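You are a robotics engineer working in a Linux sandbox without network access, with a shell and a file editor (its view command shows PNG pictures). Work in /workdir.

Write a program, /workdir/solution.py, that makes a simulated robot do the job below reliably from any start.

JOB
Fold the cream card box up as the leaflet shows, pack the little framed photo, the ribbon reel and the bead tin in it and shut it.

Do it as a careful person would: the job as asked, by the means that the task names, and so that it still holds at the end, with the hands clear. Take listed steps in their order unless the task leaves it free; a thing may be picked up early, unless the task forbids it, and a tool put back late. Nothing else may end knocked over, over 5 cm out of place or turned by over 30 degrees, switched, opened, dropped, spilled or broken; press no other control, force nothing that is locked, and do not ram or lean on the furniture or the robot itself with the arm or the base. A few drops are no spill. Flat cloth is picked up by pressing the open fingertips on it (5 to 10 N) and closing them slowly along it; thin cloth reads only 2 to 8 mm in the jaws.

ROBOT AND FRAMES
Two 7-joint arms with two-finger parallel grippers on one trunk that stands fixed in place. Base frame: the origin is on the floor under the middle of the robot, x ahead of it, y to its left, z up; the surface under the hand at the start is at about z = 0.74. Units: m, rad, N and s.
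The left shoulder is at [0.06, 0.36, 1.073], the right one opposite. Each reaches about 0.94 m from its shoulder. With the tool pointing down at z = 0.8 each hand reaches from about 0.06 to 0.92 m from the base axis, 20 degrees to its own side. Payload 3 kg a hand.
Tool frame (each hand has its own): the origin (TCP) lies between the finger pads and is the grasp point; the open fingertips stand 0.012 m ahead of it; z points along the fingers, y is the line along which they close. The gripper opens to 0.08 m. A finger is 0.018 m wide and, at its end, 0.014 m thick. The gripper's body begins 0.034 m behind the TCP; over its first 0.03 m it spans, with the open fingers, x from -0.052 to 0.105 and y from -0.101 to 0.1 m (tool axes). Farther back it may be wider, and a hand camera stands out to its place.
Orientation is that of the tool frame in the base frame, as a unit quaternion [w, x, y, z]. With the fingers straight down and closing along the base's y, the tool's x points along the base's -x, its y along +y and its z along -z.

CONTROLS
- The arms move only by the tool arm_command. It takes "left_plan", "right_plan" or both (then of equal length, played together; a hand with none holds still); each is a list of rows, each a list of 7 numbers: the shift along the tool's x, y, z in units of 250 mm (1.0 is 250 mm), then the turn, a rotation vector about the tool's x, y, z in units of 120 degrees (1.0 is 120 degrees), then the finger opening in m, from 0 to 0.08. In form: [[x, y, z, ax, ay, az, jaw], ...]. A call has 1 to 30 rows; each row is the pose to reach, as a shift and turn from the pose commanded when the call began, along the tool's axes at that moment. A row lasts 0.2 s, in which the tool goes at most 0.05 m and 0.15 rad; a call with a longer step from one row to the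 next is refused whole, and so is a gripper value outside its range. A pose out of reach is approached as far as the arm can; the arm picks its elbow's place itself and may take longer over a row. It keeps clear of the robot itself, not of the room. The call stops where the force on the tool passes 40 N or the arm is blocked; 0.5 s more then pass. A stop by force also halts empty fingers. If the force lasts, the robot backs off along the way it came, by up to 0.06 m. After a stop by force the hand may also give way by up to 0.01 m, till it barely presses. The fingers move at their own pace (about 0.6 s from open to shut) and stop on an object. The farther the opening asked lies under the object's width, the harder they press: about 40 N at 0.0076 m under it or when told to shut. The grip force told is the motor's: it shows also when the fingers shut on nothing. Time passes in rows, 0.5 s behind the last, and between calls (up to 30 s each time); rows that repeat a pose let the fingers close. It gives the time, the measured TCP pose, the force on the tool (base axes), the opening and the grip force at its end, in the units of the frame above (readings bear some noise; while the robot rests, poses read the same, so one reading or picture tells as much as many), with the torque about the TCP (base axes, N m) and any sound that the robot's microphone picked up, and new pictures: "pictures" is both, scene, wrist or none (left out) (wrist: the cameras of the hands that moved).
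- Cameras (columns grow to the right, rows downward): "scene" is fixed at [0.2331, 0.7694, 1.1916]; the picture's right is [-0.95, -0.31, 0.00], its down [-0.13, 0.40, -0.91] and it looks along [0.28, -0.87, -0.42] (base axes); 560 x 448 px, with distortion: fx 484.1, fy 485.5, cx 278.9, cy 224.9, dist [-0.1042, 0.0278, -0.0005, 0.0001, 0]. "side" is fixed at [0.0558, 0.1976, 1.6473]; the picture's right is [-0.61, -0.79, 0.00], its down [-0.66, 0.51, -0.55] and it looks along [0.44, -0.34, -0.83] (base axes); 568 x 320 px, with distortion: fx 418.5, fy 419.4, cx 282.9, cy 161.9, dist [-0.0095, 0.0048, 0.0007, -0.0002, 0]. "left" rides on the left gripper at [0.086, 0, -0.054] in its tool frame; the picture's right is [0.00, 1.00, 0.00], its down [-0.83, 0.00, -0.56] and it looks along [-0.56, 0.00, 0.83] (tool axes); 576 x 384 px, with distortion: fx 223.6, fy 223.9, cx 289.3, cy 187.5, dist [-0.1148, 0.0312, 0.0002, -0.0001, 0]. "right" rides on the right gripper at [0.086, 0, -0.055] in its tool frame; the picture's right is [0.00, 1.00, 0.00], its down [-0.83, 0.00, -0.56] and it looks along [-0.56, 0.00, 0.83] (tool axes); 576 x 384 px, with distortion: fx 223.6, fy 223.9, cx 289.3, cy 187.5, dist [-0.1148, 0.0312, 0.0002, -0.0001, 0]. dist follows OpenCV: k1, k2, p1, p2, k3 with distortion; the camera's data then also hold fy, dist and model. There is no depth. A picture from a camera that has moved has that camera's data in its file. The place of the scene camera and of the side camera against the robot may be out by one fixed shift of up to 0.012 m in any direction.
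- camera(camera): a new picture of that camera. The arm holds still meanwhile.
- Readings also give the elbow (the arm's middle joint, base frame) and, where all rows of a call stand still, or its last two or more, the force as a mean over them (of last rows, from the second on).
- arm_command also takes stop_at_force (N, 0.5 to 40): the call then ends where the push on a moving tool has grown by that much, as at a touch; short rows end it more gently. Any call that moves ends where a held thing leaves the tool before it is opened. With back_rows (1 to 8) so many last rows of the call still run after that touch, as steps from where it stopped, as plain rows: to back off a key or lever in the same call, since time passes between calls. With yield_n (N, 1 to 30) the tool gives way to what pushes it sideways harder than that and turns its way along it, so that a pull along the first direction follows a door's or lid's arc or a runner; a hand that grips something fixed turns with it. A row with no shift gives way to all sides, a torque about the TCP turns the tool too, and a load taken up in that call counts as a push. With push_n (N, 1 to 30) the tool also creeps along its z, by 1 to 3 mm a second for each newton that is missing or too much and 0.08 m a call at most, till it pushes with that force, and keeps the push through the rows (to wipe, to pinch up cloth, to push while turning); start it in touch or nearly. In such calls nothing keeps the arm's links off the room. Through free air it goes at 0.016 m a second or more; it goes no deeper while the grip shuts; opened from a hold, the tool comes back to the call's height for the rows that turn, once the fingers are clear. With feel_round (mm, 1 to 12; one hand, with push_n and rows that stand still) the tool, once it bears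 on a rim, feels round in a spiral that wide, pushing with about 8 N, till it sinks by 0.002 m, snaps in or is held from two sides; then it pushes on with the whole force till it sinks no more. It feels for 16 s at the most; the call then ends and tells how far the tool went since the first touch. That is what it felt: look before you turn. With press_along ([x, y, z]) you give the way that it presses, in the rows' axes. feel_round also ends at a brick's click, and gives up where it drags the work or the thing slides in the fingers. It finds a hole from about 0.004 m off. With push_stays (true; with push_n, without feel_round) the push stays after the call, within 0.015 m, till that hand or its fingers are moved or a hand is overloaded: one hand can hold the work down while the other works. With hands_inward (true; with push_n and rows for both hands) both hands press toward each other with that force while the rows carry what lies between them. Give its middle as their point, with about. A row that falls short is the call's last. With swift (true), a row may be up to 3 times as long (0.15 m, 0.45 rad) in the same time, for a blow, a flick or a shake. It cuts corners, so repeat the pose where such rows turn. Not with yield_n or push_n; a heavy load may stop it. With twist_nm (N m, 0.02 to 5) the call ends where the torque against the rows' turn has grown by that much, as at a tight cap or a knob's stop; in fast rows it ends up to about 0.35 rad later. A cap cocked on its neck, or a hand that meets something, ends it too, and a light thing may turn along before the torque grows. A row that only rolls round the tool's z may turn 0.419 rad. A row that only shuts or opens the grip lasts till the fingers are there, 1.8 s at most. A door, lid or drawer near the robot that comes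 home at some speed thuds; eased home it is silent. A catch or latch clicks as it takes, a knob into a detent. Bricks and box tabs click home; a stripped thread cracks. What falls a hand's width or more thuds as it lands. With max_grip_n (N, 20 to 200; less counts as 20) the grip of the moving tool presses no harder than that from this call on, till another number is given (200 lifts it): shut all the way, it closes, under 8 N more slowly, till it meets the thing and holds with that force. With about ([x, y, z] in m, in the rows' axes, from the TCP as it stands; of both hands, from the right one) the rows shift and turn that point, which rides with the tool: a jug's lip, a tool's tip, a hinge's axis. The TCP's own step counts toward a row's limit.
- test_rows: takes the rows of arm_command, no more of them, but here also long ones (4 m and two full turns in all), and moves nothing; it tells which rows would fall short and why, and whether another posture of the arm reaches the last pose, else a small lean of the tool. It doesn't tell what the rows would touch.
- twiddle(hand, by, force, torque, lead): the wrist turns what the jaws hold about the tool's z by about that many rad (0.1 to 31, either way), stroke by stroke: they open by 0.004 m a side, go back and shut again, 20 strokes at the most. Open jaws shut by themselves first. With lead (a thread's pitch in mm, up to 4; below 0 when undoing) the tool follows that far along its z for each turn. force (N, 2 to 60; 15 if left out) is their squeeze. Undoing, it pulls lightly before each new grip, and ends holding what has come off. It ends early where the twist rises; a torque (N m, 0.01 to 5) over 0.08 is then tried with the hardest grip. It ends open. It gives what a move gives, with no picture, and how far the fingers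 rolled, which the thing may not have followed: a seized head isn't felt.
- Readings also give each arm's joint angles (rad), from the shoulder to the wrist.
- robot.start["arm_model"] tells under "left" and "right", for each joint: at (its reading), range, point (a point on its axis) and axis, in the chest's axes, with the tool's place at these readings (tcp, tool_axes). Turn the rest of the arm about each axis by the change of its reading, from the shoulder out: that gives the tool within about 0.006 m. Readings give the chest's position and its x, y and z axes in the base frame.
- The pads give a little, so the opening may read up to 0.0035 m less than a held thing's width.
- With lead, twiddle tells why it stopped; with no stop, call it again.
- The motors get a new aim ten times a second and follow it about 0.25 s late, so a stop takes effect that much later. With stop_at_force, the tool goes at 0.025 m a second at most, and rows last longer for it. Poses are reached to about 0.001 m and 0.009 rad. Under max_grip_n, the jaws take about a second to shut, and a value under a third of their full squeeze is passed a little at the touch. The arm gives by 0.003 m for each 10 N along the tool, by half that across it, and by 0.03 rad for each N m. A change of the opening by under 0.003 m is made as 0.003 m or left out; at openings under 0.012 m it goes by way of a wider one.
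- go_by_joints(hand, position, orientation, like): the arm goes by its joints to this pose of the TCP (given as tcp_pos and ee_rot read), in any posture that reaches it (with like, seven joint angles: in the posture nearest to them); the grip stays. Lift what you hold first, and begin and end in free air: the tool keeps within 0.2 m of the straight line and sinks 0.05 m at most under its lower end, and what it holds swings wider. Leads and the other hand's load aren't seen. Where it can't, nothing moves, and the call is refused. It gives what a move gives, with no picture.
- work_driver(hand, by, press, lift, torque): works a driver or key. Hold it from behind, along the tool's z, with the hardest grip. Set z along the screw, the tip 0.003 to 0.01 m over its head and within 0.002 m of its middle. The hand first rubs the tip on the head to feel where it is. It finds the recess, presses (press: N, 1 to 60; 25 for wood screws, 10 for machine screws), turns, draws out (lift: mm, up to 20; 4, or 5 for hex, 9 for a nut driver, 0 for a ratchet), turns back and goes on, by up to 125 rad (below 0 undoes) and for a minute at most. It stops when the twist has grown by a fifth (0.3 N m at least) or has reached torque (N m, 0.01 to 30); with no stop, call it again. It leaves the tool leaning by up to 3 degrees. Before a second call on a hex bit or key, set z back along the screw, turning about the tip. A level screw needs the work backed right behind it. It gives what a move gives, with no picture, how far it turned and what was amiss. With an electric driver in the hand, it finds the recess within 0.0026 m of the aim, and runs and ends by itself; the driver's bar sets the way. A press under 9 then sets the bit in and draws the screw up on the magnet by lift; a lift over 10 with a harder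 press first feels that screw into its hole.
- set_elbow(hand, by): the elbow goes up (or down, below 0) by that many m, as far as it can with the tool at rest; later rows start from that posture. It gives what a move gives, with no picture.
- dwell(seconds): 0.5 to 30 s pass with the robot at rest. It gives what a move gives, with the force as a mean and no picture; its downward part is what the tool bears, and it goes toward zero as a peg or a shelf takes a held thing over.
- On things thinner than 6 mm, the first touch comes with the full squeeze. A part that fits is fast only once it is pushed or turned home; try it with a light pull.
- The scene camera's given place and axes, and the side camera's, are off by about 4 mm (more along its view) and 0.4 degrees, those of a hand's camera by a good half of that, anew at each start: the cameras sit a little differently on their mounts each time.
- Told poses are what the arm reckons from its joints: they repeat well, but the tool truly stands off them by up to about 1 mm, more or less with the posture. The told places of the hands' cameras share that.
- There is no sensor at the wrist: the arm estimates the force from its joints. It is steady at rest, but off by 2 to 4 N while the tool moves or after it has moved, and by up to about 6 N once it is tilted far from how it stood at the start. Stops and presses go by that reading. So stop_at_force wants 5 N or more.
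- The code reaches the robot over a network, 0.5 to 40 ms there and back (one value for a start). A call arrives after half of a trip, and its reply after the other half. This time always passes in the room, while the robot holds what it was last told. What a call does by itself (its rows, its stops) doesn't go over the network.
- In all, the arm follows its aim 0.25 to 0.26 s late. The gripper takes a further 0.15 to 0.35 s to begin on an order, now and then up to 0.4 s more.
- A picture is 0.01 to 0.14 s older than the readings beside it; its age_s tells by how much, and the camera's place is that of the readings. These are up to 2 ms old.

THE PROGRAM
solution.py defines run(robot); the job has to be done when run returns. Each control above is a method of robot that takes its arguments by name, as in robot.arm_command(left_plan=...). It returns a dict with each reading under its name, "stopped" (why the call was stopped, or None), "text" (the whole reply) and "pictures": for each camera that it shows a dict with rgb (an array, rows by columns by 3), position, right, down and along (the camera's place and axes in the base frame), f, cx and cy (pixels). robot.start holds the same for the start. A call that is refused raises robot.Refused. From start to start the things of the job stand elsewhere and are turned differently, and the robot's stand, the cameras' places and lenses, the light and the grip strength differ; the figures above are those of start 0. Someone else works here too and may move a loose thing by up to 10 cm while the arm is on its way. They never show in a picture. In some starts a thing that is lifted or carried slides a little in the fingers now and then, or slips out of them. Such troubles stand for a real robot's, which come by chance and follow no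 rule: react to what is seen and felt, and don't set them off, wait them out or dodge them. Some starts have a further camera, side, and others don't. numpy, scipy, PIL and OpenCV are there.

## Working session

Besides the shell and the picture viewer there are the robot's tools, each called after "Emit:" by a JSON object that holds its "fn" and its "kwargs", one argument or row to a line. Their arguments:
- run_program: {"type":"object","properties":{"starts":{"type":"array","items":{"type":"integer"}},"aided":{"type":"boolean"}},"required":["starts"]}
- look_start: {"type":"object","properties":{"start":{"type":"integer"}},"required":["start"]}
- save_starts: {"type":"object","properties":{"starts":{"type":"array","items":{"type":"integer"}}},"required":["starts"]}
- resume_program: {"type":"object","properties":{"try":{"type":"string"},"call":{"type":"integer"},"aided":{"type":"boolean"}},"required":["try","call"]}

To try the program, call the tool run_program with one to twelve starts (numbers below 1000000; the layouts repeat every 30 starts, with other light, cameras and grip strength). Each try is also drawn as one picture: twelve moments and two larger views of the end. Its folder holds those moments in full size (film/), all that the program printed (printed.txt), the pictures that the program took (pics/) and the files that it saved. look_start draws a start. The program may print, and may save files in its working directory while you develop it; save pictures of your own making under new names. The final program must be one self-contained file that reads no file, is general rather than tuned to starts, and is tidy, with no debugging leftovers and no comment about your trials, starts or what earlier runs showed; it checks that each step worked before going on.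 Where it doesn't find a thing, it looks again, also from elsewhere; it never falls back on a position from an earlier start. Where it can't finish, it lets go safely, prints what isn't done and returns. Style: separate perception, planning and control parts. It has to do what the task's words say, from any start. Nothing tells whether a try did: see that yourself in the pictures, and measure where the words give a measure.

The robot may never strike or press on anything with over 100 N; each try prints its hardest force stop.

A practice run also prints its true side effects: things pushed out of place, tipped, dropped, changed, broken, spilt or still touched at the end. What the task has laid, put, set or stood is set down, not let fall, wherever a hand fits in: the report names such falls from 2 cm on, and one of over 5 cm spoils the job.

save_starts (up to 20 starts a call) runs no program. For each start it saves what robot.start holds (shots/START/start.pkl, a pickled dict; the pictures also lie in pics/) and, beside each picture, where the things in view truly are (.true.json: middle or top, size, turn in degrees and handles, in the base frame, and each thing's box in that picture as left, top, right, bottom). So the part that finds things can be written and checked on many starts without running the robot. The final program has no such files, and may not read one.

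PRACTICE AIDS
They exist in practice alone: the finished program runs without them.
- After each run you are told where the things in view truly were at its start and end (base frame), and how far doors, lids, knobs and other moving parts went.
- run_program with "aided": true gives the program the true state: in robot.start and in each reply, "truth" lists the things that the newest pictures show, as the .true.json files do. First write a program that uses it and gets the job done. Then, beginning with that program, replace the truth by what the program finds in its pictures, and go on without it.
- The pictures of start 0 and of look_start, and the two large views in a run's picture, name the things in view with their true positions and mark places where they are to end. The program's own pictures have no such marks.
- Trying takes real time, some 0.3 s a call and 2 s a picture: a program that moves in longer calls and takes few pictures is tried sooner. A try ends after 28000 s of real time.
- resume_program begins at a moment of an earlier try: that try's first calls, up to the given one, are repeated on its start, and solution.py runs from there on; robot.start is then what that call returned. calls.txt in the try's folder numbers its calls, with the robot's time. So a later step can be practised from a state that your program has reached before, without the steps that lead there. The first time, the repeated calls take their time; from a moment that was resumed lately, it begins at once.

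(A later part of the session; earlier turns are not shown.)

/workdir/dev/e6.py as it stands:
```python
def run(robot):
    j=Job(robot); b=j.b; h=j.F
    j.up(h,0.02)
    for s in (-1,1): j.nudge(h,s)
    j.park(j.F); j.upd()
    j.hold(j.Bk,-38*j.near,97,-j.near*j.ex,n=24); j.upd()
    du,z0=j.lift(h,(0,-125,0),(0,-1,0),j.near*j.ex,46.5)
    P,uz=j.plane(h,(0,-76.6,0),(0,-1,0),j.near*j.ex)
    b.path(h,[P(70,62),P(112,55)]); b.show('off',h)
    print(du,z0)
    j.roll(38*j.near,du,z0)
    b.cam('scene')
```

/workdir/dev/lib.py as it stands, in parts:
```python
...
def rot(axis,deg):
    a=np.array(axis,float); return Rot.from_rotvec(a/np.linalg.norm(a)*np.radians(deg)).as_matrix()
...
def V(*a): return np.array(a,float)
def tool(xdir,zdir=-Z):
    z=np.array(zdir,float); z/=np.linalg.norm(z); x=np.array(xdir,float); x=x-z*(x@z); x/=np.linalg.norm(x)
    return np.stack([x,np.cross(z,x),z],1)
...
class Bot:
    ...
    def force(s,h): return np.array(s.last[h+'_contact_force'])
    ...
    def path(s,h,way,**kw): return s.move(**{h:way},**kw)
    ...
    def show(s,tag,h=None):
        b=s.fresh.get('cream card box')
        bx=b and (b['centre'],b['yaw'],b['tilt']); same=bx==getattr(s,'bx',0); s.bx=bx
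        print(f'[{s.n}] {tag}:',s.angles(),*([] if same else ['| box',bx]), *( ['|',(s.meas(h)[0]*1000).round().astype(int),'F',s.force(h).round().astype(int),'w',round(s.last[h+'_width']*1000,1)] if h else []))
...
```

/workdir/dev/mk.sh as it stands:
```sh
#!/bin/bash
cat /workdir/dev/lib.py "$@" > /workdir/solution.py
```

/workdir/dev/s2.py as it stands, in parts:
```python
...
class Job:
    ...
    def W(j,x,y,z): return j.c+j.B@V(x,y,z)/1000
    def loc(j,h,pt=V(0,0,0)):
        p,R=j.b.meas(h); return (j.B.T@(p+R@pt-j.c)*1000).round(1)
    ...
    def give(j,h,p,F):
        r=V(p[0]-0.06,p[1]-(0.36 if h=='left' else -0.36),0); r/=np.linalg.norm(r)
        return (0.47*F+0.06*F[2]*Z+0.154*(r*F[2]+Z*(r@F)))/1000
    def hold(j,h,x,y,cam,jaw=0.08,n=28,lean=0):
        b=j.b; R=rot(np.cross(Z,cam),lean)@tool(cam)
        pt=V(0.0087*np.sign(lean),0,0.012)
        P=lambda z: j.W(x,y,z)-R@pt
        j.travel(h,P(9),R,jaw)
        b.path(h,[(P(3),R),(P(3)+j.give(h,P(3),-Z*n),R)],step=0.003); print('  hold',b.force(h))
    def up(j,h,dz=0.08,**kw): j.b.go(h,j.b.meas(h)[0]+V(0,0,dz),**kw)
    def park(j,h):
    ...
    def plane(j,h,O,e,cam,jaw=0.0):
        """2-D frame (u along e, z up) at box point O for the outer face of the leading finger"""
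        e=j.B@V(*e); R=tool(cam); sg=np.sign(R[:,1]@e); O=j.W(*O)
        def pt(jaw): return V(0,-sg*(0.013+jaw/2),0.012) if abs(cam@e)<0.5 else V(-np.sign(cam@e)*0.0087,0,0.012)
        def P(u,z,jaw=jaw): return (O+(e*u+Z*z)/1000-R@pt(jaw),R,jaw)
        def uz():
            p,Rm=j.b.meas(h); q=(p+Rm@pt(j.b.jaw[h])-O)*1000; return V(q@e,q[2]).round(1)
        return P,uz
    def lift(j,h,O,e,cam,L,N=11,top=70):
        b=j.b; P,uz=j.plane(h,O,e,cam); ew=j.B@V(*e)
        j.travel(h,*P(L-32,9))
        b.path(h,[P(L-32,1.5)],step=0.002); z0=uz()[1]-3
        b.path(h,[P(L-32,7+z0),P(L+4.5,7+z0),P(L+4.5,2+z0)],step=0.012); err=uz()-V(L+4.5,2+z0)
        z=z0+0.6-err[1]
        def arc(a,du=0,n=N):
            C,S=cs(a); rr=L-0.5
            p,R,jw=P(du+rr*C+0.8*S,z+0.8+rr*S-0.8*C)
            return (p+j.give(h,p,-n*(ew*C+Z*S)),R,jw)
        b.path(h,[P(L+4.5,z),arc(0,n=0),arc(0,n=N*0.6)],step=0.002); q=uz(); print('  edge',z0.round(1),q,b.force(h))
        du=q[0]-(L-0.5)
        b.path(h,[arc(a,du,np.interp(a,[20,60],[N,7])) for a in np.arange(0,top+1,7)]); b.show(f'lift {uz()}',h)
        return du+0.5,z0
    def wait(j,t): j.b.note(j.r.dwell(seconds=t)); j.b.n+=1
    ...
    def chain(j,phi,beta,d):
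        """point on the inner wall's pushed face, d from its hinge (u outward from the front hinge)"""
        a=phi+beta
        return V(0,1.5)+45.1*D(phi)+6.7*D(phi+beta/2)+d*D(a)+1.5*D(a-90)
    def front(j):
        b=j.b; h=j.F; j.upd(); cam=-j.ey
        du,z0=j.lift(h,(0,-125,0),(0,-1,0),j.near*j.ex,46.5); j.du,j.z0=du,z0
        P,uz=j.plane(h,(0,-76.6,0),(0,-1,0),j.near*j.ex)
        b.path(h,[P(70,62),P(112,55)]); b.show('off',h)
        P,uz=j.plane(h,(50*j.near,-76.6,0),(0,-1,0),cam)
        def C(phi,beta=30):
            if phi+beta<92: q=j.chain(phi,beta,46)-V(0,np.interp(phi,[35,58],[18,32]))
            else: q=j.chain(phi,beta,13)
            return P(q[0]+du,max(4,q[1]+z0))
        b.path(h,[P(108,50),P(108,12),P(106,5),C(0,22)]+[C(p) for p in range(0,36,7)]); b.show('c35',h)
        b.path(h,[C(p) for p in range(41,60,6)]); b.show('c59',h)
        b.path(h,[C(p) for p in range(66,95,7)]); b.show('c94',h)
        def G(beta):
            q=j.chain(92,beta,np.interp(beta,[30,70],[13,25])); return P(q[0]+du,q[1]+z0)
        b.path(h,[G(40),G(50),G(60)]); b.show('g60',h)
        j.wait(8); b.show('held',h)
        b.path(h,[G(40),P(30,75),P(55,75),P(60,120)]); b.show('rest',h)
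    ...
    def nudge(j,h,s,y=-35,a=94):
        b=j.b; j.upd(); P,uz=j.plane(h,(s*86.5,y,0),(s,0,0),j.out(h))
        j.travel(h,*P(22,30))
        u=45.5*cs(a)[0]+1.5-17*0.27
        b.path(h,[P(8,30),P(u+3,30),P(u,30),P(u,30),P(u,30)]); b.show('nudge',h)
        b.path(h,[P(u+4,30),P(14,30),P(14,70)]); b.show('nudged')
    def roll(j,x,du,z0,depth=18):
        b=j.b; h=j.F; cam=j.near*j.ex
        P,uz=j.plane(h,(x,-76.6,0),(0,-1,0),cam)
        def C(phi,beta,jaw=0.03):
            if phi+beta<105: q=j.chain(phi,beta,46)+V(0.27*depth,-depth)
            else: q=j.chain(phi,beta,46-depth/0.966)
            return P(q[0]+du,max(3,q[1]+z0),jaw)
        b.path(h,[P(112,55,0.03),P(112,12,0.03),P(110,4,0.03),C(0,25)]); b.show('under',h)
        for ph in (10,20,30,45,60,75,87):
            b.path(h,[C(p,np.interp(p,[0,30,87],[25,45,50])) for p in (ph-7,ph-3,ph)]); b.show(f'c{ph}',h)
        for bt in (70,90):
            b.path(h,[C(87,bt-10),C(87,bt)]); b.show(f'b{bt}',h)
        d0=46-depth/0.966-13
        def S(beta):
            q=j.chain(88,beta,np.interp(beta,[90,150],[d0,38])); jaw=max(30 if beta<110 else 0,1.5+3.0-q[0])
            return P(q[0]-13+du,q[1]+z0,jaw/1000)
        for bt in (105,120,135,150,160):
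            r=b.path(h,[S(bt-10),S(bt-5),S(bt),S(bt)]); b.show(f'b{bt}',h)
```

Emit:
{"fn": "resume_program", "kwargs": {
  "try": "038_start5",
  "call": 50,
  "aided": true
}}

```text
start 5: the program ran to its end; ended at 229 s after 32 calls; force stops 1, the hardest at 41 N; side effects: gb box is still touched; gb box lid is still touched; picture: runs/039_start5/film.png
truly, at the start (base frame, m): cream card box middle [0.512, -0.013, 0.741], turned -177.0 degrees; little framed photo middle [0.645, 0.23, 0.748], turned -71.0 degrees; cream card box inside top [0.512, -0.014, 0.743], turned -177.0 degrees; ribbon reel middle [0.509, 0.235, 0.749], turned -103.0 degrees; bead tin middle [0.553, -0.365, 0.749], turned -85.0 degrees; cream card box lid middle [0.521, -0.206, 0.741], turned to 0.0 degrees (shut 90.0, open 0.0); cream card box right lid wing middle [0.422, -0.213, 0.741], turned to 0.0 degrees (shut 90.0, open 0.0); cream card box back wall middle [0.516, -0.112, 0.741], turned to -0.0 degrees (shut 90.0, open 0.0); cream card box lid flap middle [0.525, -0.295, 0.741], turned to 0.0 degrees (shut 90.0, open 0.0); cream card box right back ear middle [0.408, -0.117, 0.741], turned to 0.0 degrees (shut 90.0, open 0.0); cream card box left front ear middle [0.616, 0.094, 0.741], turned to -0.0 degrees (shut 90.0, open 0.0); cream card box inner wall middle [0.504, 0.138, 0.741], turned to 0.0 degrees (shut 90.0, open 0.0); cream card box left lid wing middle [0.62, -0.204, 0.741], turned to 0.0 degrees (shut 90.0, open 0.0); cream card box wall top middle [0.506, 0.112, 0.741], turned to -0.0 degrees (shut 90.0, open 0.0); cream card box front wall middle [0.507, 0.086, 0.741], turned to -0.0 degrees (shut 90.0, open 0.0); cream card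 box left back ear middle [0.625, -0.106, 0.741], turned to 0.0 degrees (shut 90.0, open 0.0)
truly, at the end (base frame, m): cream card box middle [0.511, -0.025, 0.741], turned -176.0 degrees; little framed photo middle [0.645, 0.23, 0.748], turned -71.0 degrees; cream card box inside top [0.511, -0.026, 0.743], turned -176.0 degrees; ribbon reel middle [0.509, 0.235, 0.749], turned -103.0 degrees; bead tin middle [0.553, -0.365, 0.749], turned -85.0 degrees; cream card box right front ear middle [0.447, 0.044, 0.765], turned to 91.2 degrees (shut 90.0, open 0.0); cream card box left back ear middle [0.578, -0.093, 0.765], turned to 91.6 degrees (shut 90.0, open 0.0); cream card box back wall middle [0.518, -0.124, 0.741], turned to -0.0 degrees (shut 90.0, open 0.0); cream card box front wall middle [0.505, 0.074, 0.741], turned to -0.0 degrees (shut 90.0, open 0.0); cream card box wall top middle [0.503, 0.1, 0.743], turned to 18.2 degrees (shut 90.0, open 0.0); cream card box inner wall middle [0.501, 0.123, 0.753], turned to 5.5 degrees (shut 90.0, open 0.0); cream card box left front ear middle [0.565, 0.051, 0.766], turned to 91.7 degrees (shut 90.0, open 0.0); cream card box right side middle [0.424, -0.03, 0.764], turned to 87.0 degrees (shut 90.0, open 0.0); cream card box right back ear middle [0.454, -0.1, 0.765], turned to 93.0 degrees (shut 90.0, open 0.0); cream card box left side middle [0.599, -0.019, 0.764], turned to 86.6 degrees (shut 90.0, open 0.0); cream card box lid middle [0.524, -0.217, 0.741], turned to 0.0 degrees (shut 90.0, open 0.0)
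truly, parts that move: cream card box lid turns from 90 (shut) to 0 (open) degrees: 0 at the start, 0 to 0 on the way, 0 at the end; cream card box right lid wing turns from 90 (shut) to 0 (open) degrees: 0 at the start, 0 to 0.2 on the way, 0.2 at the end; cream card box back wall turns from 90 (shut) to 0 (open) degrees: -0 at the start, -0.1 to 0.6 on the way, -0 at the end; cream card box lid flap turns from 90 (shut) to 0 (open) degrees: 0 at the start, 0 to 0.1 on the way, 0.1 at the end; cream card box right back ear turns from 90 (shut) to 0 (open) degrees: 0 at the start, -27.9 to 157.6 on the way, 93 at the end; cream card box left front ear turns from 90 (shut) to 0 (open) degrees: -0 at the start, -27.9 to 155.6 on the way, 91.7 at the end; cream card box inner wall turns from 90 (shut) to 0 (open) degrees: 0 at the start, 0 to 20.4 on the way, 5.5 at the end; cream card box left lid wing turns from 90 (shut) to 0 (open) degrees: 0 at the start, 0 to 0.4 on the way, 0.4 at the end
[3] nudge: Ls=92 LFe=92 RBe=93 LBe=92 | box ([0.506, -0.012, 0.742], -176.0, 0) | [603  29 782] F [7 0 0] w 0.0
[4] nudged: Ls=87 LFe=92 RBe=93 LBe=92
[6] nudge: Rs=92 RFe=92 RBe=93 LBe=92 | box ([0.51, -0.013, 0.741], -177.0, 0) | [409  17 782] F [-6  2  3] w 0.0
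[7] nudged: Rs=87 RFe=92 RBe=93 LBe=92 | box ([0.51, -0.013, 0.742], -177.0, 0)
  hold [-2.5 -2.5 37.5]
  edge 0.4 [47.6  1.3] [-2.5  9.9  2.6]
[15] lift [20.2 44.7]: Ls=87 RFe=92 LFe=92 RBe=93 LBe=92 T=45 I=20 | box ([0.51, -0.013, 0.741], -177.0, 0) | [501 145 797] F [-2  7  7] w 0.0
[16] off: Ls=87 RFe=92 LFe=92 RBe=93 LBe=92 T=17 I=5 | [499 189 807] F [0 0 0] w 0.0
2.1000000000000014 0.3999999999999999
   ! 17 stopped in row 2 (right hand): the force on the tool passed its limit at 41 N (the readings are from after the stop); the commanded pose is now the measured one
[17] under: Ls=87 RFe=92 LFe=92 RBe=93 LBe=92 T=17 I=5 | box ([0.509, -0.013, 0.741], -177.0, 0) | [497 188 808] F [-2 -1  2] w 30.0
[18] c10: Rs=87 Ls=87 RFe=92 RBe=93 LBe=92 T=20 I=6 | box ([0.51, -0.015, 0.741], -177.0, 0) | [462 182 775] F [-1  1  2] w 30.0
[19] c20: Rs=87 Ls=87 RFe=92 RBe=93 LBe=92 F=6 T=27 I=9 | box ([0.511, -0.019, 0.742], -177.0, 1) | [463 170 793] F [0 0 0] w 29.8
[20] c30: Ls=87 RFe=92 LFe=92 RBe=93 LBe=92 T=18 I=6 | box ([0.511, -0.025, 0.742], -176.0, 0) | [464 153 807] F [1 1 1] w 30.0
[21] c45: Ls=87 RFe=92 LFe=92 RBe=93 LBe=92 T=18 I=6 | box ([0.511, -0.025, 0.741], -176.0, 0) | [466 131 819] F [0 0 0] w 30.0
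[22] c60: Ls=87 RFe=92 LFe=92 RBe=93 LBe=92 T=18 I=6 | [466 108 826] F [1 0 0] w 30.0
[23] c75: Ls=87 RFe=92 LFe=92 RBe=93 LBe=92 T=18 I=6 | [468  89 827] F [-1  0  2] w 30.0
[24] c87: Rs=87 Ls=87 RFe=92 LFe=92 RBe=93 LBe=92 T=18 I=6 | [468  73 824] F [-1  1  0] w 30.0
[25] b70: Rs=87 Ls=87 RFe=92 LFe=92 RBe=93 LBe=92 T=18 I=6 | [468  66 816] F [ 0 -1  2] w 30.0
[26] b90: Rs=87 Ls=87 RFe=92 LFe=92 RBe=93 LBe=92 T=18 I=6 | [469  62 806] F [0 0 0] w 30.0
[27] b105: Rs=87 Ls=87 RFe=92 LFe=92 RBe=93 LBe=92 T=18 I=6 | [470  56 800] F [ 0 -1  1] w 30.0
[28] b120: Rs=87 Ls=87 RFe=92 LFe=92 RBe=93 LBe=92 T=18 I=6 | [469  52 791] F [1 0 1] w 33.0
[29] b135: Rs=87 Ls=87 RFe=92 LFe=92 RBe=93 LBe=92 T=18 I=6 | [469  51 780] F [-1 -1  2] w 33.0
[30] b150: Rs=87 Ls=87 RFe=92 LFe=92 RBe=93 LBe=92 T=18 I=6 | [469  53 769] F [ 0 -1  1] w 30.0
[31] b160: Rs=87 Ls=87 RFe=91 LFe=92 RBe=93 LBe=92 T=18 I=6 | [469  56 765] F [0 0 1] w 24.1
```

```bash
cd /workdir; python3 - <<'EOF'
s=open('dev/s2.py').read()
old=s[s.index("        b.path(h,[(P(3),R),(P(3)+j.give"):s.index("    def up(j")]
new='''        f0=b.force(h)
        b.path(h,[(P(3),R),(P(3)+j.give(h,P(3),-Z*n*0.6),R)],step=0.003); f1=b.force(h)-f0
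        p=b.cmd[h][0]; b.path(h,[(p+j.give(h,p,-(Z*n-f1*V(.7,.7,1))),R)]*2,step=0.003); print('  hold',f0,f1,b.force(h)-f0,j.loc(h))
'''
s=s.replace(old,new)
open('dev/s2.py','w').write(s)
s=open('dev/e6.py').read()
s=s.replace("""    j.up(h,0.02)
    for s in (-1,1): j.nudge(h,s)
""","").replace("n=24","n=27")
open('dev/e6.py','w').write(s)
EOF
sh dev/mk.sh dev/s2.py dev/e6.py
```

```text
(no output)
```

Emit:
{"fn": "resume_program", "kwargs": {
  "try": "039_start5",
  "call": 57,
  "aided": true
}}

```text
start 5: the program ran to its end; ended at 227 s after 26 calls; force stops 3, the hardest at 48 N; side effects: gb box is still touched; gb box inner is still touched; gb box lid is still touched; picture: runs/040_start5/film.png
truly, at the start (base frame, m): cream card box middle [0.512, -0.013, 0.741], turned -177.0 degrees; little framed photo middle [0.645, 0.23, 0.748], turned -71.0 degrees; cream card box inside top [0.512, -0.014, 0.743], turned -177.0 degrees; ribbon reel middle [0.509, 0.235, 0.749], turned -103.0 degrees; bead tin middle [0.553, -0.365, 0.749], turned -85.0 degrees; cream card box lid middle [0.521, -0.206, 0.741], turned to 0.0 degrees (shut 90.0, open 0.0); cream card box right lid wing middle [0.422, -0.213, 0.741], turned to 0.0 degrees (shut 90.0, open 0.0); cream card box back wall middle [0.516, -0.112, 0.741], turned to -0.0 degrees (shut 90.0, open 0.0); cream card box lid flap middle [0.525, -0.295, 0.741], turned to 0.0 degrees (shut 90.0, open 0.0); cream card box right back ear middle [0.408, -0.117, 0.741], turned to 0.0 degrees (shut 90.0, open 0.0); cream card box left front ear middle [0.616, 0.094, 0.741], turned to -0.0 degrees (shut 90.0, open 0.0); cream card box inner wall middle [0.504, 0.138, 0.741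], turned to 0.0 degrees (shut 90.0, open 0.0); cream card box left lid wing middle [0.62, -0.204, 0.741], turned to 0.0 degrees (shut 90.0, open 0.0); cream card box wall top middle [0.506, 0.112, 0.741], turned to -0.0 degrees (shut 90.0, open 0.0); cream card box front wall middle [0.507, 0.086, 0.741], turned to -0.0 degrees (shut 90.0, open 0.0); cream card box left back ear middle [0.625, -0.106, 0.741], turned to 0.0 degrees (shut 90.0, open 0.0)
truly, at the end (base frame, m): cream card box middle [0.512, -0.015, 0.741], turned -177.0 degrees; little framed photo middle [0.645, 0.23, 0.748], turned -71.0 degrees; cream card box inside top [0.512, -0.017, 0.743], turned -177.0 degrees; ribbon reel middle [0.509, 0.235, 0.749], turned -103.0 degrees; bead tin middle [0.553, -0.365, 0.749], turned -85.0 degrees; cream card box left back ear middle [0.578, -0.084, 0.765], turned to 91.7 degrees (shut 90.0, open 0.0); cream card box back wall middle [0.516, -0.114, 0.741], turned to 0.0 degrees (shut 90.0, open 0.0); cream card box wall top middle [0.508, 0.059, 0.789], turned to 43.6 degrees (shut 90.0, open 0.0); cream card box inner wall middle [0.509, 0.036, 0.786], turned to 61.0 degrees (shut 90.0, open 0.0); cream card box right front ear middle [0.449, 0.052, 0.766], turned to 96.0 degrees (shut 90.0, open 0.0); cream card box front wall middle [0.508, 0.062, 0.764], turned to 89.9 degrees (shut 90.0, open 0.0); cream card box right side middle [0.424, -0.019, 0.764], turned to 86.9 degrees (shut 90.0, open 0.0); cream card box right back ear middle [0.453, -0.09, 0.765], turned to 93.2 degrees (shut 90.0, open 0.0); cream card box left front ear middle [0.568, 0.058, 0.766], turned to 96.0 degrees (shut 90.0, open 0.0); cream card box lid middle [0.521, -0.208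, 0.741], turned to -0.0 degrees (shut 90.0, open 0.0); cream card box left side middle [0.599, -0.011, 0.764], turned to 86.5 degrees (shut 90.0, open 0.0)
truly, parts that move: cream card box lid turns from 90 (shut) to 0 (open) degrees: 0 at the start, 0 to 0 on the way, -0 at the end; cream card box right lid wing turns from 90 (shut) to 0 (open) degrees: 0 at the start, 0 to 0.2 on the way, 0.2 at the end; cream card box back wall turns from 90 (shut) to 0 (open) degrees: -0 at the start, -0.1 to -0 on the way, 0 at the end; cream card box lid flap turns from 90 (shut) to 0 (open) degrees: 0 at the start, 0 to 0.1 on the way, 0.1 at the end; cream card box right back ear turns from 90 (shut) to 0 (open) degrees: 0 at the start, 0 to 93.3 on the way, 93.2 at the end; cream card box left front ear turns from 90 (shut) to 0 (open) degrees: -0 at the start, -0 to 96 on the way, 96 at the end; cream card box inner wall turns from 90 (shut) to 0 (open) degrees: 0 at the start, 0 to 62.3 on the way, 61 at the end; cream card box left lid wing turns from 90 (shut) to 0 (open) degrees: 0 at the start, 0 to 0.3 on the way, 0.3 at the end
  hold [-0.6 -0.9  3.7] [-4.6 -0.9 22.4] [-0.3 -0.2 28. ] [-36.4  96.3  15. ]
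  edge 0.3 [46.5  1. ] [-0.9  8.1  1.2]
[9] lift [18.9 43.5]: Ls=87 RFe=92 LFe=92 RBe=93 LBe=92 T=26 I=43 | box ([0.51, -0.013, 0.741], -177.0, 0) | [503 145 796] F [-2  7  7] w 0.0
[10] off: Ls=87 RFe=92 LFe=92 RBe=93 LBe=92 T=8 I=16 | [501 189 807] F [-1  0  2] w 0.0
1.0 0.2999999999999998
[11] under: Rs=87 Ls=87 RFe=92 RBe=93 LBe=92 T=8 I=16 | [463 190 755] F [0 0 2] w 30.0
[12] c10: Rs=87 Ls=87 RFe=92 RBe=93 LBe=92 F=2 T=11 I=20 | [463 182 776] F [0 2 2] w 29.8
[13] c20: Ls=87 RFe=92 LFe=92 RBe=93 LBe=92 F=7 T=18 I=30 | [464 169 794] F [0 2 2] w 29.5
[14] c30: Ls=87 RFe=92 LFe=92 RBe=93 LBe=92 F=14 T=24 I=38 | [465 153 807] F [ 1  4 -1] w 29.5
[15] c45: Ls=87 RFe=92 LFe=92 RBe=93 LBe=92 F=28 T=27 I=42 | [466 132 820] F [-2  2  1] w 29.4
[16] c60: Ls=87 RFe=92 LFe=92 RBe=93 LBe=92 F=43 T=31 I=45 | [467 108 827] F [-2  2  2] w 29.6
[17] c75: Ls=87 RFe=92 LFe=92 RBe=93 LBe=92 F=59 T=31 I=46 | [468  87 828] F [0 1 3] w 29.6
[18] c87: Rs=87 Ls=87 RFe=92 LFe=92 RBe=93 LBe=92 F=71 T=31 I=46 | [469  72 825] F [1 1 4] w 29.8
[19] b70: Rs=87 Ls=87 RFe=92 LFe=92 RBe=93 LBe=92 F=74 T=35 I=52 | [469  65 817] F [-1  1  4] w 29.9
[20] b90: Rs=87 Ls=87 RFe=92 LFe=92 RBe=93 LBe=92 F=75 T=40 I=61 | [470  61 808] F [1 1 6] w 29.9
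[21] b105: Rs=87 Ls=87 RFe=92 LFe=92 RBe=93 LBe=92 F=83 T=43 I=62 | [470  54 802] F [-1  1  7] w 30.0
[22] b120: Rs=87 Ls=87 RFe=92 LFe=92 RBe=93 LBe=92 F=86 T=46 I=62 | [470  50 798] F [-2  0 17] w 33.1
   ! 23 stopped in row 4 (left hand): the force on the tool passed its limit at 45 N (the readings are from after the stop); the commanded pose is now the measured one
[23] b135: Rs=87 Ls=87 RFe=92 LFe=92 RBe=93 LBe=92 F=89 T=44 I=61 | box ([0.511, -0.013, 0.741], -177.0, 0) | [471  46 798] F [ 0 -2  4] w 33.7
   ! 24 stopped in row 2 (left hand): the force on the tool passed its limit at 40 N (the readings are from after the stop); the commanded pose is now the measured one
[24] b150: Rs=87 Ls=87 RFe=92 LFe=92 RBe=93 LBe=92 F=91 T=43 I=59 | [471  46 799] F [-1  0  6] w 33.8
   ! 25 stopped in row 2 (left hand): the force on the tool passed its limit at 48 N (the readings are from after the stop); the commanded pose is now the measured one
[25] b160: Rs=87 Ls=86 RFe=96 LFe=96 RBe=93 LBe=92 F=90 T=44 I=61 | box ([0.512, -0.015, 0.741], -177.0, 0) | [472  46 799] F [ 1 -1  4] w 31.5
```

```bash
cd /workdir; python3 - <<'EOF'
s=open('dev/s2.py').read()
s=s[:s.index("    def roll(j,")]+'''    def roll(j,x,du,z0,depth=27):
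        b=j.b; h=j.F; cam=j.near*j.ex
        P,uz=j.plane(h,(x,-76.6,0),(0,-1,0),cam)
        def C(phi,beta,d=None,jaw=0.0):
            q=j.chain(phi,beta,d) if d else j.chain(phi,beta,46)+V(0.27*depth,-depth)
            return P(q[0]+du,max(3,q[1]+z0),jaw)
        b.path(h,[P(104,55),P(104,12),P(102,4),C(0,37)]); b.show('under',h)
        for w in ([(4,45),(8,52)],[(14,57),(20,62)],[(28,65),(35,68)],[(42,68,18),(50,68,19)],[(58,67,20),(65,66,21,.02)],[(72,65,23,.03),(80,64,25,.04)],[(85,63,28,.05),(90,62,31,.06)],[(90,66,35,.06),(90,70,39,.06)],[(90,80,42,.06),(90,90,44,.06)]):
            b.path(h,[C(*a) for a in w]); b.show(f'c{w[-1]}',h)
        def S(beta):
            q=j.chain(89,beta,np.interp(beta,[90,150],[31,38.5])); jaw=60 if beta<116 else 1.5+3.0-q[0]
            return P(q[0]-13+du,q[1]+z0,jaw/1000)
        for bt in (105,115,125,135,145,153,160):
            r=b.path(h,[S(bt-6),S(bt-3),S(bt),S(bt)]); b.show(f'b{bt}',h)
            if r['stopped']: break
'''
open('dev/s2.py','w').write(s)
s=open('dev/e6.py').read()
s=s.replace("    P,uz=j.plane","    j.wait(5)\n    P,uz=j.plane").replace("P(112,55)","P(104,58)")
open('dev/e6.py','w').write(s)
EOF
sh dev/mk.sh dev/s2.py dev/e6.py
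```

```text
(no output)
```

Emit:
{"fn": "resume_program", "kwargs": {
  "try": "039_start5",
  "call": 57,
  "aided": true
}}

```text
start 5: the program ran to its end; ended at 235 s after 29 calls; force stops 0; side effects: gb box is still touched; gb box inner is still touched; gb box lid is still touched; picture: runs/041_start5/film.png
truly, at the start (base frame, m): cream card box middle [0.512, -0.013, 0.741], turned -177.0 degrees; little framed photo middle [0.645, 0.23, 0.748], turned -71.0 degrees; cream card box inside top [0.512, -0.014, 0.743], turned -177.0 degrees; ribbon reel middle [0.509, 0.235, 0.749], turned -103.0 degrees; bead tin middle [0.553, -0.365, 0.749], turned -85.0 degrees; cream card box lid middle [0.521, -0.206, 0.741], turned to 0.0 degrees (shut 90.0, open 0.0); cream card box right lid wing middle [0.422, -0.213, 0.741], turned to 0.0 degrees (shut 90.0, open 0.0); cream card box back wall middle [0.516, -0.112, 0.741], turned to -0.0 degrees (shut 90.0, open 0.0); cream card box lid flap middle [0.525, -0.295, 0.741], turned to 0.0 degrees (shut 90.0, open 0.0); cream card box right back ear middle [0.408, -0.117, 0.741], turned to 0.0 degrees (shut 90.0, open 0.0); cream card box left front ear middle [0.616, 0.094, 0.741], turned to -0.0 degrees (shut 90.0, open 0.0); cream card box inner wall middle [0.504, 0.138, 0.741], turned to 0.0 degrees (shut 90.0, open 0.0); cream card box left lid wing middle [0.62, -0.204, 0.741], turned to 0.0 degrees (shut 90.0, open 0.0); cream card box wall top middle [0.506, 0.112, 0.741], turned to -0.0 degrees (shut 90.0, open 0.0); cream card box front wall middle [0.507, 0.086, 0.741], turned to -0.0 degrees (shut 90.0, open 0.0); cream card box left back ear middle [0.625, -0.106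, 0.741], turned to 0.0 degrees (shut 90.0, open 0.0)
truly, at the end (base frame, m): cream card box middle [0.511, -0.013, 0.741], turned -177.0 degrees; little framed photo middle [0.645, 0.23, 0.748], turned -71.0 degrees; cream card box inside top [0.511, -0.014, 0.743], turned -177.0 degrees; ribbon reel middle [0.509, 0.235, 0.749], turned -103.0 degrees; bead tin middle [0.553, -0.365, 0.749], turned -85.0 degrees; cream card box right front ear middle [0.449, 0.058, 0.764], turned to 89.6 degrees (shut 90.0, open 0.0); cream card box left back ear middle [0.575, -0.082, 0.764], turned to 91.7 degrees (shut 90.0, open 0.0); cream card box back wall middle [0.516, -0.112, 0.741], turned to 0.0 degrees (shut 90.0, open 0.0); cream card box inner wall middle [0.507, 0.049, 0.766], turned to 60.2 degrees (shut 90.0, open 0.0); cream card box front wall middle [0.507, 0.064, 0.764], turned to 88.6 degrees (shut 90.0, open 0.0); cream card box wall top middle [0.507, 0.061, 0.786], turned to 97.0 degrees (shut 90.0, open 0.0); cream card box right side middle [0.424, -0.017, 0.764], turned to 90.0 degrees (shut 90.0, open 0.0); cream card box left front ear middle [0.565, 0.064, 0.764], turned to 89.6 degrees (shut 90.0, open 0.0); cream card box right back ear middle [0.453, -0.088, 0.764], turned to 93.2 degrees (shut 90.0, open 0.0); cream card box lid middle [0.52, -0.206, 0.741], turned to 0.0 degrees (shut 90.0, open 0.0); cream card box left side middle [0.597, -0.008, 0.764], turned to 90.0 degrees (shut 90.0, open 0.0)
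truly, parts that move: cream card box lid turns from 90 (shut) to 0 (open) degrees: 0 at the start, 0 to 0 on the way, 0 at the end; cream card box right lid wing turns from 90 (shut) to 0 (open) degrees: 0 at the start, 0 to 0.2 on the way, 0.2 at the end; cream card box back wall turns from 90 (shut) to 0 (open) degrees: -0 at the start, -0.1 to -0 on the way, 0 at the end; cream card box lid flap turns from 90 (shut) to 0 (open) degrees: 0 at the start, 0 to 0.1 on the way, 0.1 at the end; cream card box right back ear turns from 90 (shut) to 0 (open) degrees: 0 at the start, 0 to 93.3 on the way, 93.2 at the end; cream card box left front ear turns from 90 (shut) to 0 (open) degrees: -0 at the start, -0 to 93.1 on the way, 89.6 at the end; cream card box inner wall turns from 90 (shut) to 0 (open) degrees: 0 at the start, 0 to 60.2 on the way, 60.2 at the end; cream card box left lid wing turns from 90 (shut) to 0 (open) degrees: 0 at the start, 0 to 0.3 on the way, 0.3 at the end
  hold [-0.6 -0.9  3.7] [-4.6 -0.9 22.4] [-0.3 -0.2 28. ] [-36.4  96.3  15. ]
  edge 0.3 [46.4  0.7] [-0.1  9.1  1.5]
[9] lift [18.5 43.9]: Ls=87 RFe=92 LFe=92 RBe=93 LBe=92 T=30 I=40 | box ([0.511, -0.013, 0.741], -177.0, 0) | [502 144 796] F [-2  7  8] w 0.0
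[11] off: Ls=87 RFe=92 LFe=92 RBe=93 LBe=92 T=11 I=19 | [501 181 811] F [0 0 1] w 0.0
0.8999999999999986 0.2999999999999998
[12] under: Ls=87 RFe=92 LFe=92 RBe=93 LBe=92 T=11 I=19 | [464 173 756] F [1 0 2] w 0.0
[13] c(8, 52): Ls=87 RFe=92 LFe=92 RBe=93 LBe=92 F=2 T=18 I=28 | [464 159 776] F [-1  3  1] w 0.0
[14] c(20, 62): Ls=87 RFe=92 LFe=92 RBe=93 LBe=92 F=7 T=28 I=40 | [465 139 793] F [-1  3  2] w 0.0
[15] c(35, 68): Ls=87 RFe=92 LFe=92 RBe=93 LBe=92 F=18 T=40 I=47 | [466 115 804] F [-1  5  1] w 0.0
[16] c(50, 68, 19): Ls=87 RFe=92 LFe=92 RBe=93 LBe=92 F=33 T=42 I=47 | [467 100 813] F [-1  3  2] w 0.0
[17] c(65, 66, 21, 0.02): Ls=87 RFe=92 LFe=92 RBe=93 LBe=92 F=52 T=40 I=44 | [467  92 819] F [-1  2  2] w 19.6
[18] c(80, 64, 25, 0.04): Ls=87 RFe=92 LFe=92 RBe=93 LBe=92 F=71 T=37 I=40 | [468  83 821] F [-3  2  3] w 39.4
[19] c(90, 62, 31, 0.06): Rs=87 Ls=87 RFe=92 LFe=92 RBe=93 LBe=92 F=88 T=31 I=34 | [468  76 821] F [1 0 2] w 60.1
[20] c(90, 70, 39, 0.06): Rs=87 Ls=87 RFe=92 LFe=92 RBe=93 LBe=92 F=91 T=33 I=35 | [468  66 820] F [-1  1  4] w 60.1
[21] c(90, 90, 44, 0.06): Rs=87 Ls=87 RFe=92 LFe=92 RBe=93 LBe=92 F=91 T=44 I=44 | [469  59 806] F [0 3 4] w 59.8
[22] b105: Rs=87 Ls=87 RFe=92 LFe=92 RBe=93 LBe=92 F=91 T=56 I=44 | [470  56 798] F [-1  0  5] w 60.1
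[23] b115: Rs=87 Ls=87 RFe=93 LFe=93 RBe=93 LBe=92 F=91 T=64 I=45 | [469  56 792] F [0 1 5] w 60.2
[24] b125: Rs=87 Ls=87 RFe=90 LFe=90 RBe=93 LBe=92 F=87 T=75 I=47 | [470  47 785] F [ 0 -1  6] w 40.4
[25] b135: Rs=88 Ls=88 RFe=90 LFe=90 RBe=93 LBe=92 F=87 T=83 I=48 | [470  48 779] F [ 0 -1  5] w 37.4
[26] b145: Rs=89 Ls=89 RFe=89 LFe=89 RBe=93 LBe=92 F=88 T=90 I=52 | [470  50 772] F [ 0 -4  4] w 33.8
[27] b153: Rs=90 Ls=90 RFe=90 LFe=90 RBe=93 LBe=92 F=88 T=95 I=54 | [469  52 768] F [ 2 -4  2] w 30.2
[28] b160: Rs=90 Ls=90 RFe=90 LFe=90 RBe=93 LBe=92 F=89 T=97 I=60 | [469  54 766] F [ 0 -3  4] w 26.4
```

```bash
cd /workdir; cat >> dev/s2.py <<'EOF'
    def pinch(j,x,du,z0,seq):
        b=j.b; h=j.F; cam=j.near*j.ex; R0=tool(cam); sg=np.sign(R0[:,1]@-j.ey)
        def Q(jaw,z,ro,cmd=None):
            R=rot(j.ex,ro)@R0
            return (j.W(x,-76.6-1.5-du,z+z0)-R@V(0,sg*jaw/2000,0.012),R,(jaw if cmd is None else cmd)/1000)
        for a in seq:
            r=b.path(h,[Q(*a)]*4); b.show(f'p{a} g={r[h+"_grasp_force"]}',h)
EOF
cat > dev/e6.py <<'EOF'
def run(robot):
    j=Job(robot); b=j.b; h=j.F
    j.pinch(38*j.near,0.9,0.3,[(27,9,0),(27,7,0),(23,7,1),(19,7,3),(15,7,6),(12,7,9,0),(11,7,12,0),(10,7,6,0),(10,7,0,0),(10,7,0,30)])
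    j.up(h,0.07,pics='both'); b.show('up',h)
EOF
sh dev/mk.sh dev/s2.py dev/e6.py
```

```text
(no output)
```

Emit:
{"fn": "resume_program", "kwargs": {
  "try": "041_start5",
  "call": 86,
  "aided": true
}}

```text
start 5: the program ran to its end; ended at 251 s after 11 calls; force stops 0; side effects: gb box is still touched; gb box lid is still touched; picture: runs/042_start5/film.png
truly, at the start (base frame, m): cream card box middle [0.512, -0.013, 0.741], turned -177.0 degrees; little framed photo middle [0.645, 0.23, 0.748], turned -71.0 degrees; cream card box inside top [0.512, -0.014, 0.743], turned -177.0 degrees; ribbon reel middle [0.509, 0.235, 0.749], turned -103.0 degrees; bead tin middle [0.553, -0.365, 0.749], turned -85.0 degrees; cream card box lid middle [0.521, -0.206, 0.741], turned to 0.0 degrees (shut 90.0, open 0.0); cream card box right lid wing middle [0.422, -0.213, 0.741], turned to 0.0 degrees (shut 90.0, open 0.0); cream card box back wall middle [0.516, -0.112, 0.741], turned to -0.0 degrees (shut 90.0, open 0.0); cream card box lid flap middle [0.525, -0.295, 0.741], turned to 0.0 degrees (shut 90.0, open 0.0); cream card box right back ear middle [0.408, -0.117, 0.741], turned to 0.0 degrees (shut 90.0, open 0.0); cream card box left front ear middle [0.616, 0.094, 0.741], turned to -0.0 degrees (shut 90.0, open 0.0); cream card box inner wall middle [0.504, 0.138, 0.741], turned to 0.0 degrees (shut 90.0, open 0.0); cream card box left lid wing middle [0.62, -0.204, 0.741], turned to 0.0 degrees (shut 90.0, open 0.0); cream card box wall top middle [0.506, 0.112, 0.741], turned to -0.0 degrees (shut 90.0, open 0.0); cream card box front wall middle [0.507, 0.086, 0.741], turned to -0.0 degrees (shut 90.0, open 0.0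); cream card box left back ear middle [0.625, -0.106, 0.741], turned to 0.0 degrees (shut 90.0, open 0.0)
truly, at the end (base frame, m): cream card box middle [0.511, -0.012, 0.741], turned -177.0 degrees; little framed photo middle [0.645, 0.23, 0.748], turned -71.0 degrees; cream card box inside top [0.511, -0.014, 0.743], turned -177.0 degrees; ribbon reel middle [0.509, 0.235, 0.749], turned -103.0 degrees; bead tin middle [0.553, -0.365, 0.749], turned -85.0 degrees; cream card box left back ear middle [0.575, -0.082, 0.764], turned to 91.7 degrees (shut 90.0, open 0.0); cream card box back wall middle [0.516, -0.112, 0.741], turned to 0.0 degrees (shut 90.0, open 0.0); cream card box wall top middle [0.507, 0.061, 0.787], turned to 78.5 degrees (shut 90.0, open 0.0); cream card box right front ear middle [0.449, 0.058, 0.764], turned to 89.6 degrees (shut 90.0, open 0.0); cream card box inner wall middle [0.507, 0.057, 0.766], turned to 100.5 degrees (shut 90.0, open 0.0); cream card box front wall middle [0.507, 0.064, 0.764], turned to 89.5 degrees (shut 90.0, open 0.0); cream card box right back ear middle [0.453, -0.087, 0.764], turned to 93.2 degrees (shut 90.0, open 0.0); cream card box lid middle [0.52, -0.205, 0.741], turned to 0.0 degrees (shut 90.0, open 0.0); cream card box right side middle [0.424, -0.017, 0.764], turned to 89.6 degrees (shut 90.0, open 0.0); cream card box left side middle [0.597, -0.008, 0.764], turned to 89.6 degrees (shut 90.0, open 0.0); cream card box left front ear middle [0.565, 0.064, 0.764], turned to 89.6 degrees (shut 90.0, open 0.0)
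truly, parts that move: cream card box lid turns from 90 (shut) to 0 (open) degrees: 0 at the start, 0 to 0.1 on the way, 0 at the end; cream card box right lid wing turns from 90 (shut) to 0 (open) degrees: 0 at the start, 0 to 0.2 on the way, 0.2 at the end; cream card box back wall turns from 90 (shut) to 0 (open) degrees: -0 at the start, -0.1 to -0 on the way, 0 at the end; cream card box lid flap turns from 90 (shut) to 0 (open) degrees: 0 at the start, 0 to 0.1 on the way, 0.1 at the end; cream card box right back ear turns from 90 (shut) to 0 (open) degrees: 0 at the start, 0 to 93.3 on the way, 93.2 at the end; cream card box left front ear turns from 90 (shut) to 0 (open) degrees: -0 at the start, -0 to 93.1 on the way, 89.6 at the end; cream card box inner wall turns from 90 (shut) to 0 (open) degrees: 0 at the start, 0 to 109 on the way, 100.5 at the end; cream card box left lid wing turns from 90 (shut) to 0 (open) degrees: 0 at the start, 0 to 0.3 on the way, 0.3 at the end
[1] p(27, 9, 0) g=1.9: Rs=90 Ls=90 RFe=90 LFe=90 RBe=93 LBe=92 F=89 T=97 I=59 | box ([0.511, -0.013, 0.741], -177.0, 0) | [470  52 762] F [0 0 5] w 26.7
[2] p(27, 7, 0) g=0.9: Rs=90 Ls=90 RFe=90 LFe=90 RBe=93 LBe=92 F=89 T=97 I=60 | [469  52 760] F [-1  0  5] w 26.5
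[3] p(23, 7, 1) g=7.3: Rs=90 Ls=90 RFe=90 LFe=90 RBe=93 LBe=92 F=89 T=96 I=62 | [469  52 760] F [ 1 -3  2] w 24.8
[4] p(19, 7, 3) g=10.3: Rs=90 Ls=90 RFe=90 LFe=90 RBe=93 LBe=92 F=89 T=90 I=71 | [469  53 760] F [ 1 -6  3] w 22.4
[5] p(15, 7, 6) g=12.0: Rs=90 Ls=90 RFe=90 LFe=90 RBe=93 LBe=92 F=88 T=80 I=86 | [469  56 760] F [ 2 -6  4] w 18.2
[6] p(12, 7, 9, 0) g=28.6: Rs=90 Ls=90 RFe=90 LFe=90 RBe=93 LBe=92 F=89 T=72 I=100 | [469  59 760] F [ 3 -6  2] w 14.0
[7] p(11, 7, 12, 0) g=24.5: Rs=90 Ls=90 RFe=90 LFe=90 RBe=93 LBe=92 F=90 T=70 I=109 | [469  60 760] F [ 3 -6  2] w 12.6
[8] p(10, 7, 6, 0) g=29.7: Rs=90 Ls=90 RFe=90 LFe=90 RBe=93 LBe=92 F=90 T=71 I=109 | box ([0.511, -0.012, 0.741], -177.0, 0) | [469  60 760] F [-1 -4  5] w 10.0
[9] p(10, 7, 0, 0) g=29.5: Rs=90 Ls=90 RFe=90 LFe=90 RBe=93 LBe=92 F=90 T=78 I=102 | [469  60 759] F [1 0 2] w 9.1
[10] p(10, 7, 0, 30) g=0.2: Rs=90 Ls=90 RFe=90 LFe=90 RBe=93 LBe=92 F=90 T=78 I=100 | [469  59 759] F [-2 -1  0] w 30.2
[11] up: Rs=90 Ls=90 RFe=90 LFe=90 RBe=93 LBe=92 F=90 T=78 I=100 | [470  59 828] F [0 0 1] w 30.2
```

```bash
cd /workdir; cat > dev/e6.py <<'EOF'
def run(robot):
    j=Job(robot); b=j.b; h=j.F
    R=tool(j.near*j.ex)
    P=lambda y,z:(j.W(38*j.near,y,z)-R@V(0,0,0.012),R,0.0)
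    b.path(h,[P(-68,70)]*4,free=True); b.path(h,[P(-68,54)],free=True)
    for z in (50,48,46,44,42,40):
        r=b.path(h,[P(-68,z)]*3); b.show(f'z{z}',h)
    print(r['text'])
    j.up(h,0.07,pics='both'); b.show('up',h)
EOF
sh dev/mk.sh dev/s2.py dev/e6.py
```

```text
(no output)
```

Emit:
{"fn": "resume_program", "kwargs": {
  "try": "042_start5",
  "call": 97,
  "aided": true
}}

```text
start 5: the program ran to its end; ended at 261 s after 9 calls; force stops 0; side effects: gb box is still touched; gb box lid is still touched; picture: runs/043_start5/film.png
truly, at the start (base frame, m): cream card box middle [0.512, -0.013, 0.741], turned -177.0 degrees; little framed photo middle [0.645, 0.23, 0.748], turned -71.0 degrees; cream card box inside top [0.512, -0.014, 0.743], turned -177.0 degrees; ribbon reel middle [0.509, 0.235, 0.749], turned -103.0 degrees; bead tin middle [0.553, -0.365, 0.749], turned -85.0 degrees; cream card box lid middle [0.521, -0.206, 0.741], turned to 0.0 degrees (shut 90.0, open 0.0); cream card box right lid wing middle [0.422, -0.213, 0.741], turned to 0.0 degrees (shut 90.0, open 0.0); cream card box back wall middle [0.516, -0.112, 0.741], turned to -0.0 degrees (shut 90.0, open 0.0); cream card box lid flap middle [0.525, -0.295, 0.741], turned to 0.0 degrees (shut 90.0, open 0.0); cream card box right back ear middle [0.408, -0.117, 0.741], turned to 0.0 degrees (shut 90.0, open 0.0); cream card box left front ear middle [0.616, 0.094, 0.741], turned to -0.0 degrees (shut 90.0, open 0.0); cream card box inner wall middle [0.504, 0.138, 0.741], turned to 0.0 degrees (shut 90.0, open 0.0); cream card box left lid wing middle [0.62, -0.204, 0.741], turned to 0.0 degrees (shut 90.0, open 0.0); cream card box wall top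 middle [0.506, 0.112, 0.741], turned to -0.0 degrees (shut 90.0, open 0.0); cream card box front wall middle [0.507, 0.086, 0.741], turned to -0.0 degrees (shut 90.0, open 0.0); cream card box left back ear middle [0.625, -0.106, 0.741], turned to 0.0 degrees (shut 90.0, open 0.0)
truly, at the end (base frame, m): cream card box middle [0.511, -0.012, 0.741], turned -177.0 degrees; little framed photo middle [0.645, 0.23, 0.748], turned -71.0 degrees; cream card box inside top [0.511, -0.014, 0.743], turned -177.0 degrees; ribbon reel middle [0.509, 0.235, 0.749], turned -103.0 degrees; bead tin middle [0.553, -0.365, 0.749], turned -85.0 degrees; cream card box left back ear middle [0.575, -0.082, 0.764], turned to 91.7 degrees (shut 90.0, open 0.0); cream card box back wall middle [0.516, -0.112, 0.741], turned to 0.0 degrees (shut 90.0, open 0.0); cream card box wall top middle [0.507, 0.061, 0.787], turned to 85.5 degrees (shut 90.0, open 0.0); cream card box right back ear middle [0.453, -0.087, 0.764], turned to 93.2 degrees (shut 90.0, open 0.0); cream card box lid middle [0.52, -0.205, 0.741], turned to 0.0 degrees (shut 90.0, open 0.0); cream card box left side middle [0.597, -0.008, 0.764], turned to 89.5 degrees (shut 90.0, open 0.0); cream card box inner wall middle [0.507, 0.057, 0.765], turned to 93.5 degrees (shut 90.0, open 0.0); cream card box front wall middle [0.507, 0.064, 0.764], turned to 89.4 degrees (shut 90.0, open 0.0); cream card box left lid wing middle [0.619, -0.203, 0.742], turned to 0.3 degrees (shut 90.0, open 0.0); cream card box right side middle [0.424, -0.017, 0.764], turned to 89.6 degrees (shut 90.0, open 0.0); cream card box right lid wing middle [0.421, -0.213, 0.742], turned to 0.2 degrees (shut 90.0, open 0.0)
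truly, parts that move: cream card box lid turns from 90 (shut) to 0 (open) degrees: 0 at the start, 0 to 0.1 on the way, 0 at the end; cream card box right lid wing turns from 90 (shut) to 0 (open) degrees: 0 at the start, 0 to 0.2 on the way, 0.2 at the end; cream card box back wall turns from 90 (shut) to 0 (open) degrees: -0 at the start, -0 to -0 on the way, 0 at the end; cream card box lid flap turns from 90 (shut) to 0 (open) degrees: 0 at the start, 0 to 0 on the way, 0 at the end; cream card box right back ear turns from 90 (shut) to 0 (open) degrees: 0 at the start, 0 to 93.2 on the way, 93.2 at the end; cream card box left front ear turns from 90 (shut) to 0 (open) degrees: -0 at the start, -0 to -0 on the way, -0 at the end; cream card box inner wall turns from 90 (shut) to 0 (open) degrees: 0 at the start, 0 to 109 on the way, 93.5 at the end; cream card box left lid wing turns from 90 (shut) to 0 (open) degrees: 0 at the start, 0 to 0.3 on the way, 0.3 at the end
[3] z50: Rs=90 Ls=90 RFe=90 RBe=93 LBe=92 F=90 T=78 I=100 | box ([0.511, -0.012, 0.741], -177.0, 0) | [470  54 802] F [0 0 0] w 0.0
[4] z48: Rs=90 Ls=90 RFe=90 RBe=93 LBe=92 F=89 T=80 I=98 | [470  54 801] F [1 1 2] w 0.0
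   ! 5 heard: click, click
[5] z46: Rs=90 Ls=90 RFe=90 RBe=93 LBe=92 F=90 T=81 I=98 | [469  53 800] F [-1  1  6] w 0.0
[6] z44: Rs=90 Ls=90 RFe=90 RBe=93 LBe=92 F=90 T=81 I=98 | [469  53 800] F [ 1  1 10] w 0.0
[7] z42: Rs=90 Ls=90 RFe=90 RBe=93 LBe=92 F=91 T=85 I=94 | [469  53 800] F [-4  2 18] w 0.0
[8] z40: Rs=90 Ls=90 RFe=90 RBe=93 LBe=92 F=91 T=85 I=94 | [469  53 800] F [-5  3 22] w 0.0
clock: 260.1
left_tcp_pos: [0.4694, 0.0529, 0.7995]
left_ee_rot: [0.002, -0.025, 1.0, 0.0]
left_contact_force: [-4.7, 2.8, 22.2]
left_mean force: [-4.81, 2.8, 22.33]
left_moment: [0.22, 0.13, -0.01]
left_width: 0.0
left_grasp_force: 22.7
left_joint angles: [-0.051, 0.524, 0.623, 2.302, -0.667, 0.494, 1.162]
left_elbow: [0.2778, 0.3231, 1.313]
right_tcp_pos: [0.5513, -0.1073, 0.7548]
right_ee_rot: [-0.001, 1.0, 0.028, 0.005]
right_contact_force: [-0.2, -0.4, 31.0]
right_mean force: [-0.17, -0.35, 30.78]
right_moment: [-0.17, -0.13, 0.14]
right_width: 0.0796
right_grasp_force: 0.1
right_joint angles: [-0.374, 0.857, 0.792, 2.084, -1.059, 0.665, -2.039]
right_elbow: [0.339, -0.4061, 1.236]
left joints allow a turn about the tool's z of: [5.061, -2.094]
chest position: [-0.001, 0.0003, 1.0731]
chest axes: [[1.0, 0.0, 0.001], [0.0, 1.0, -0.0002], [-0.001, 0.0002, 1.0]]
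[9] up: Rs=90 Ls=90 RBe=93 LBe=92 F=89 T=86 I=94 | [469  53 869] F [0 0 0] w 0.0
```

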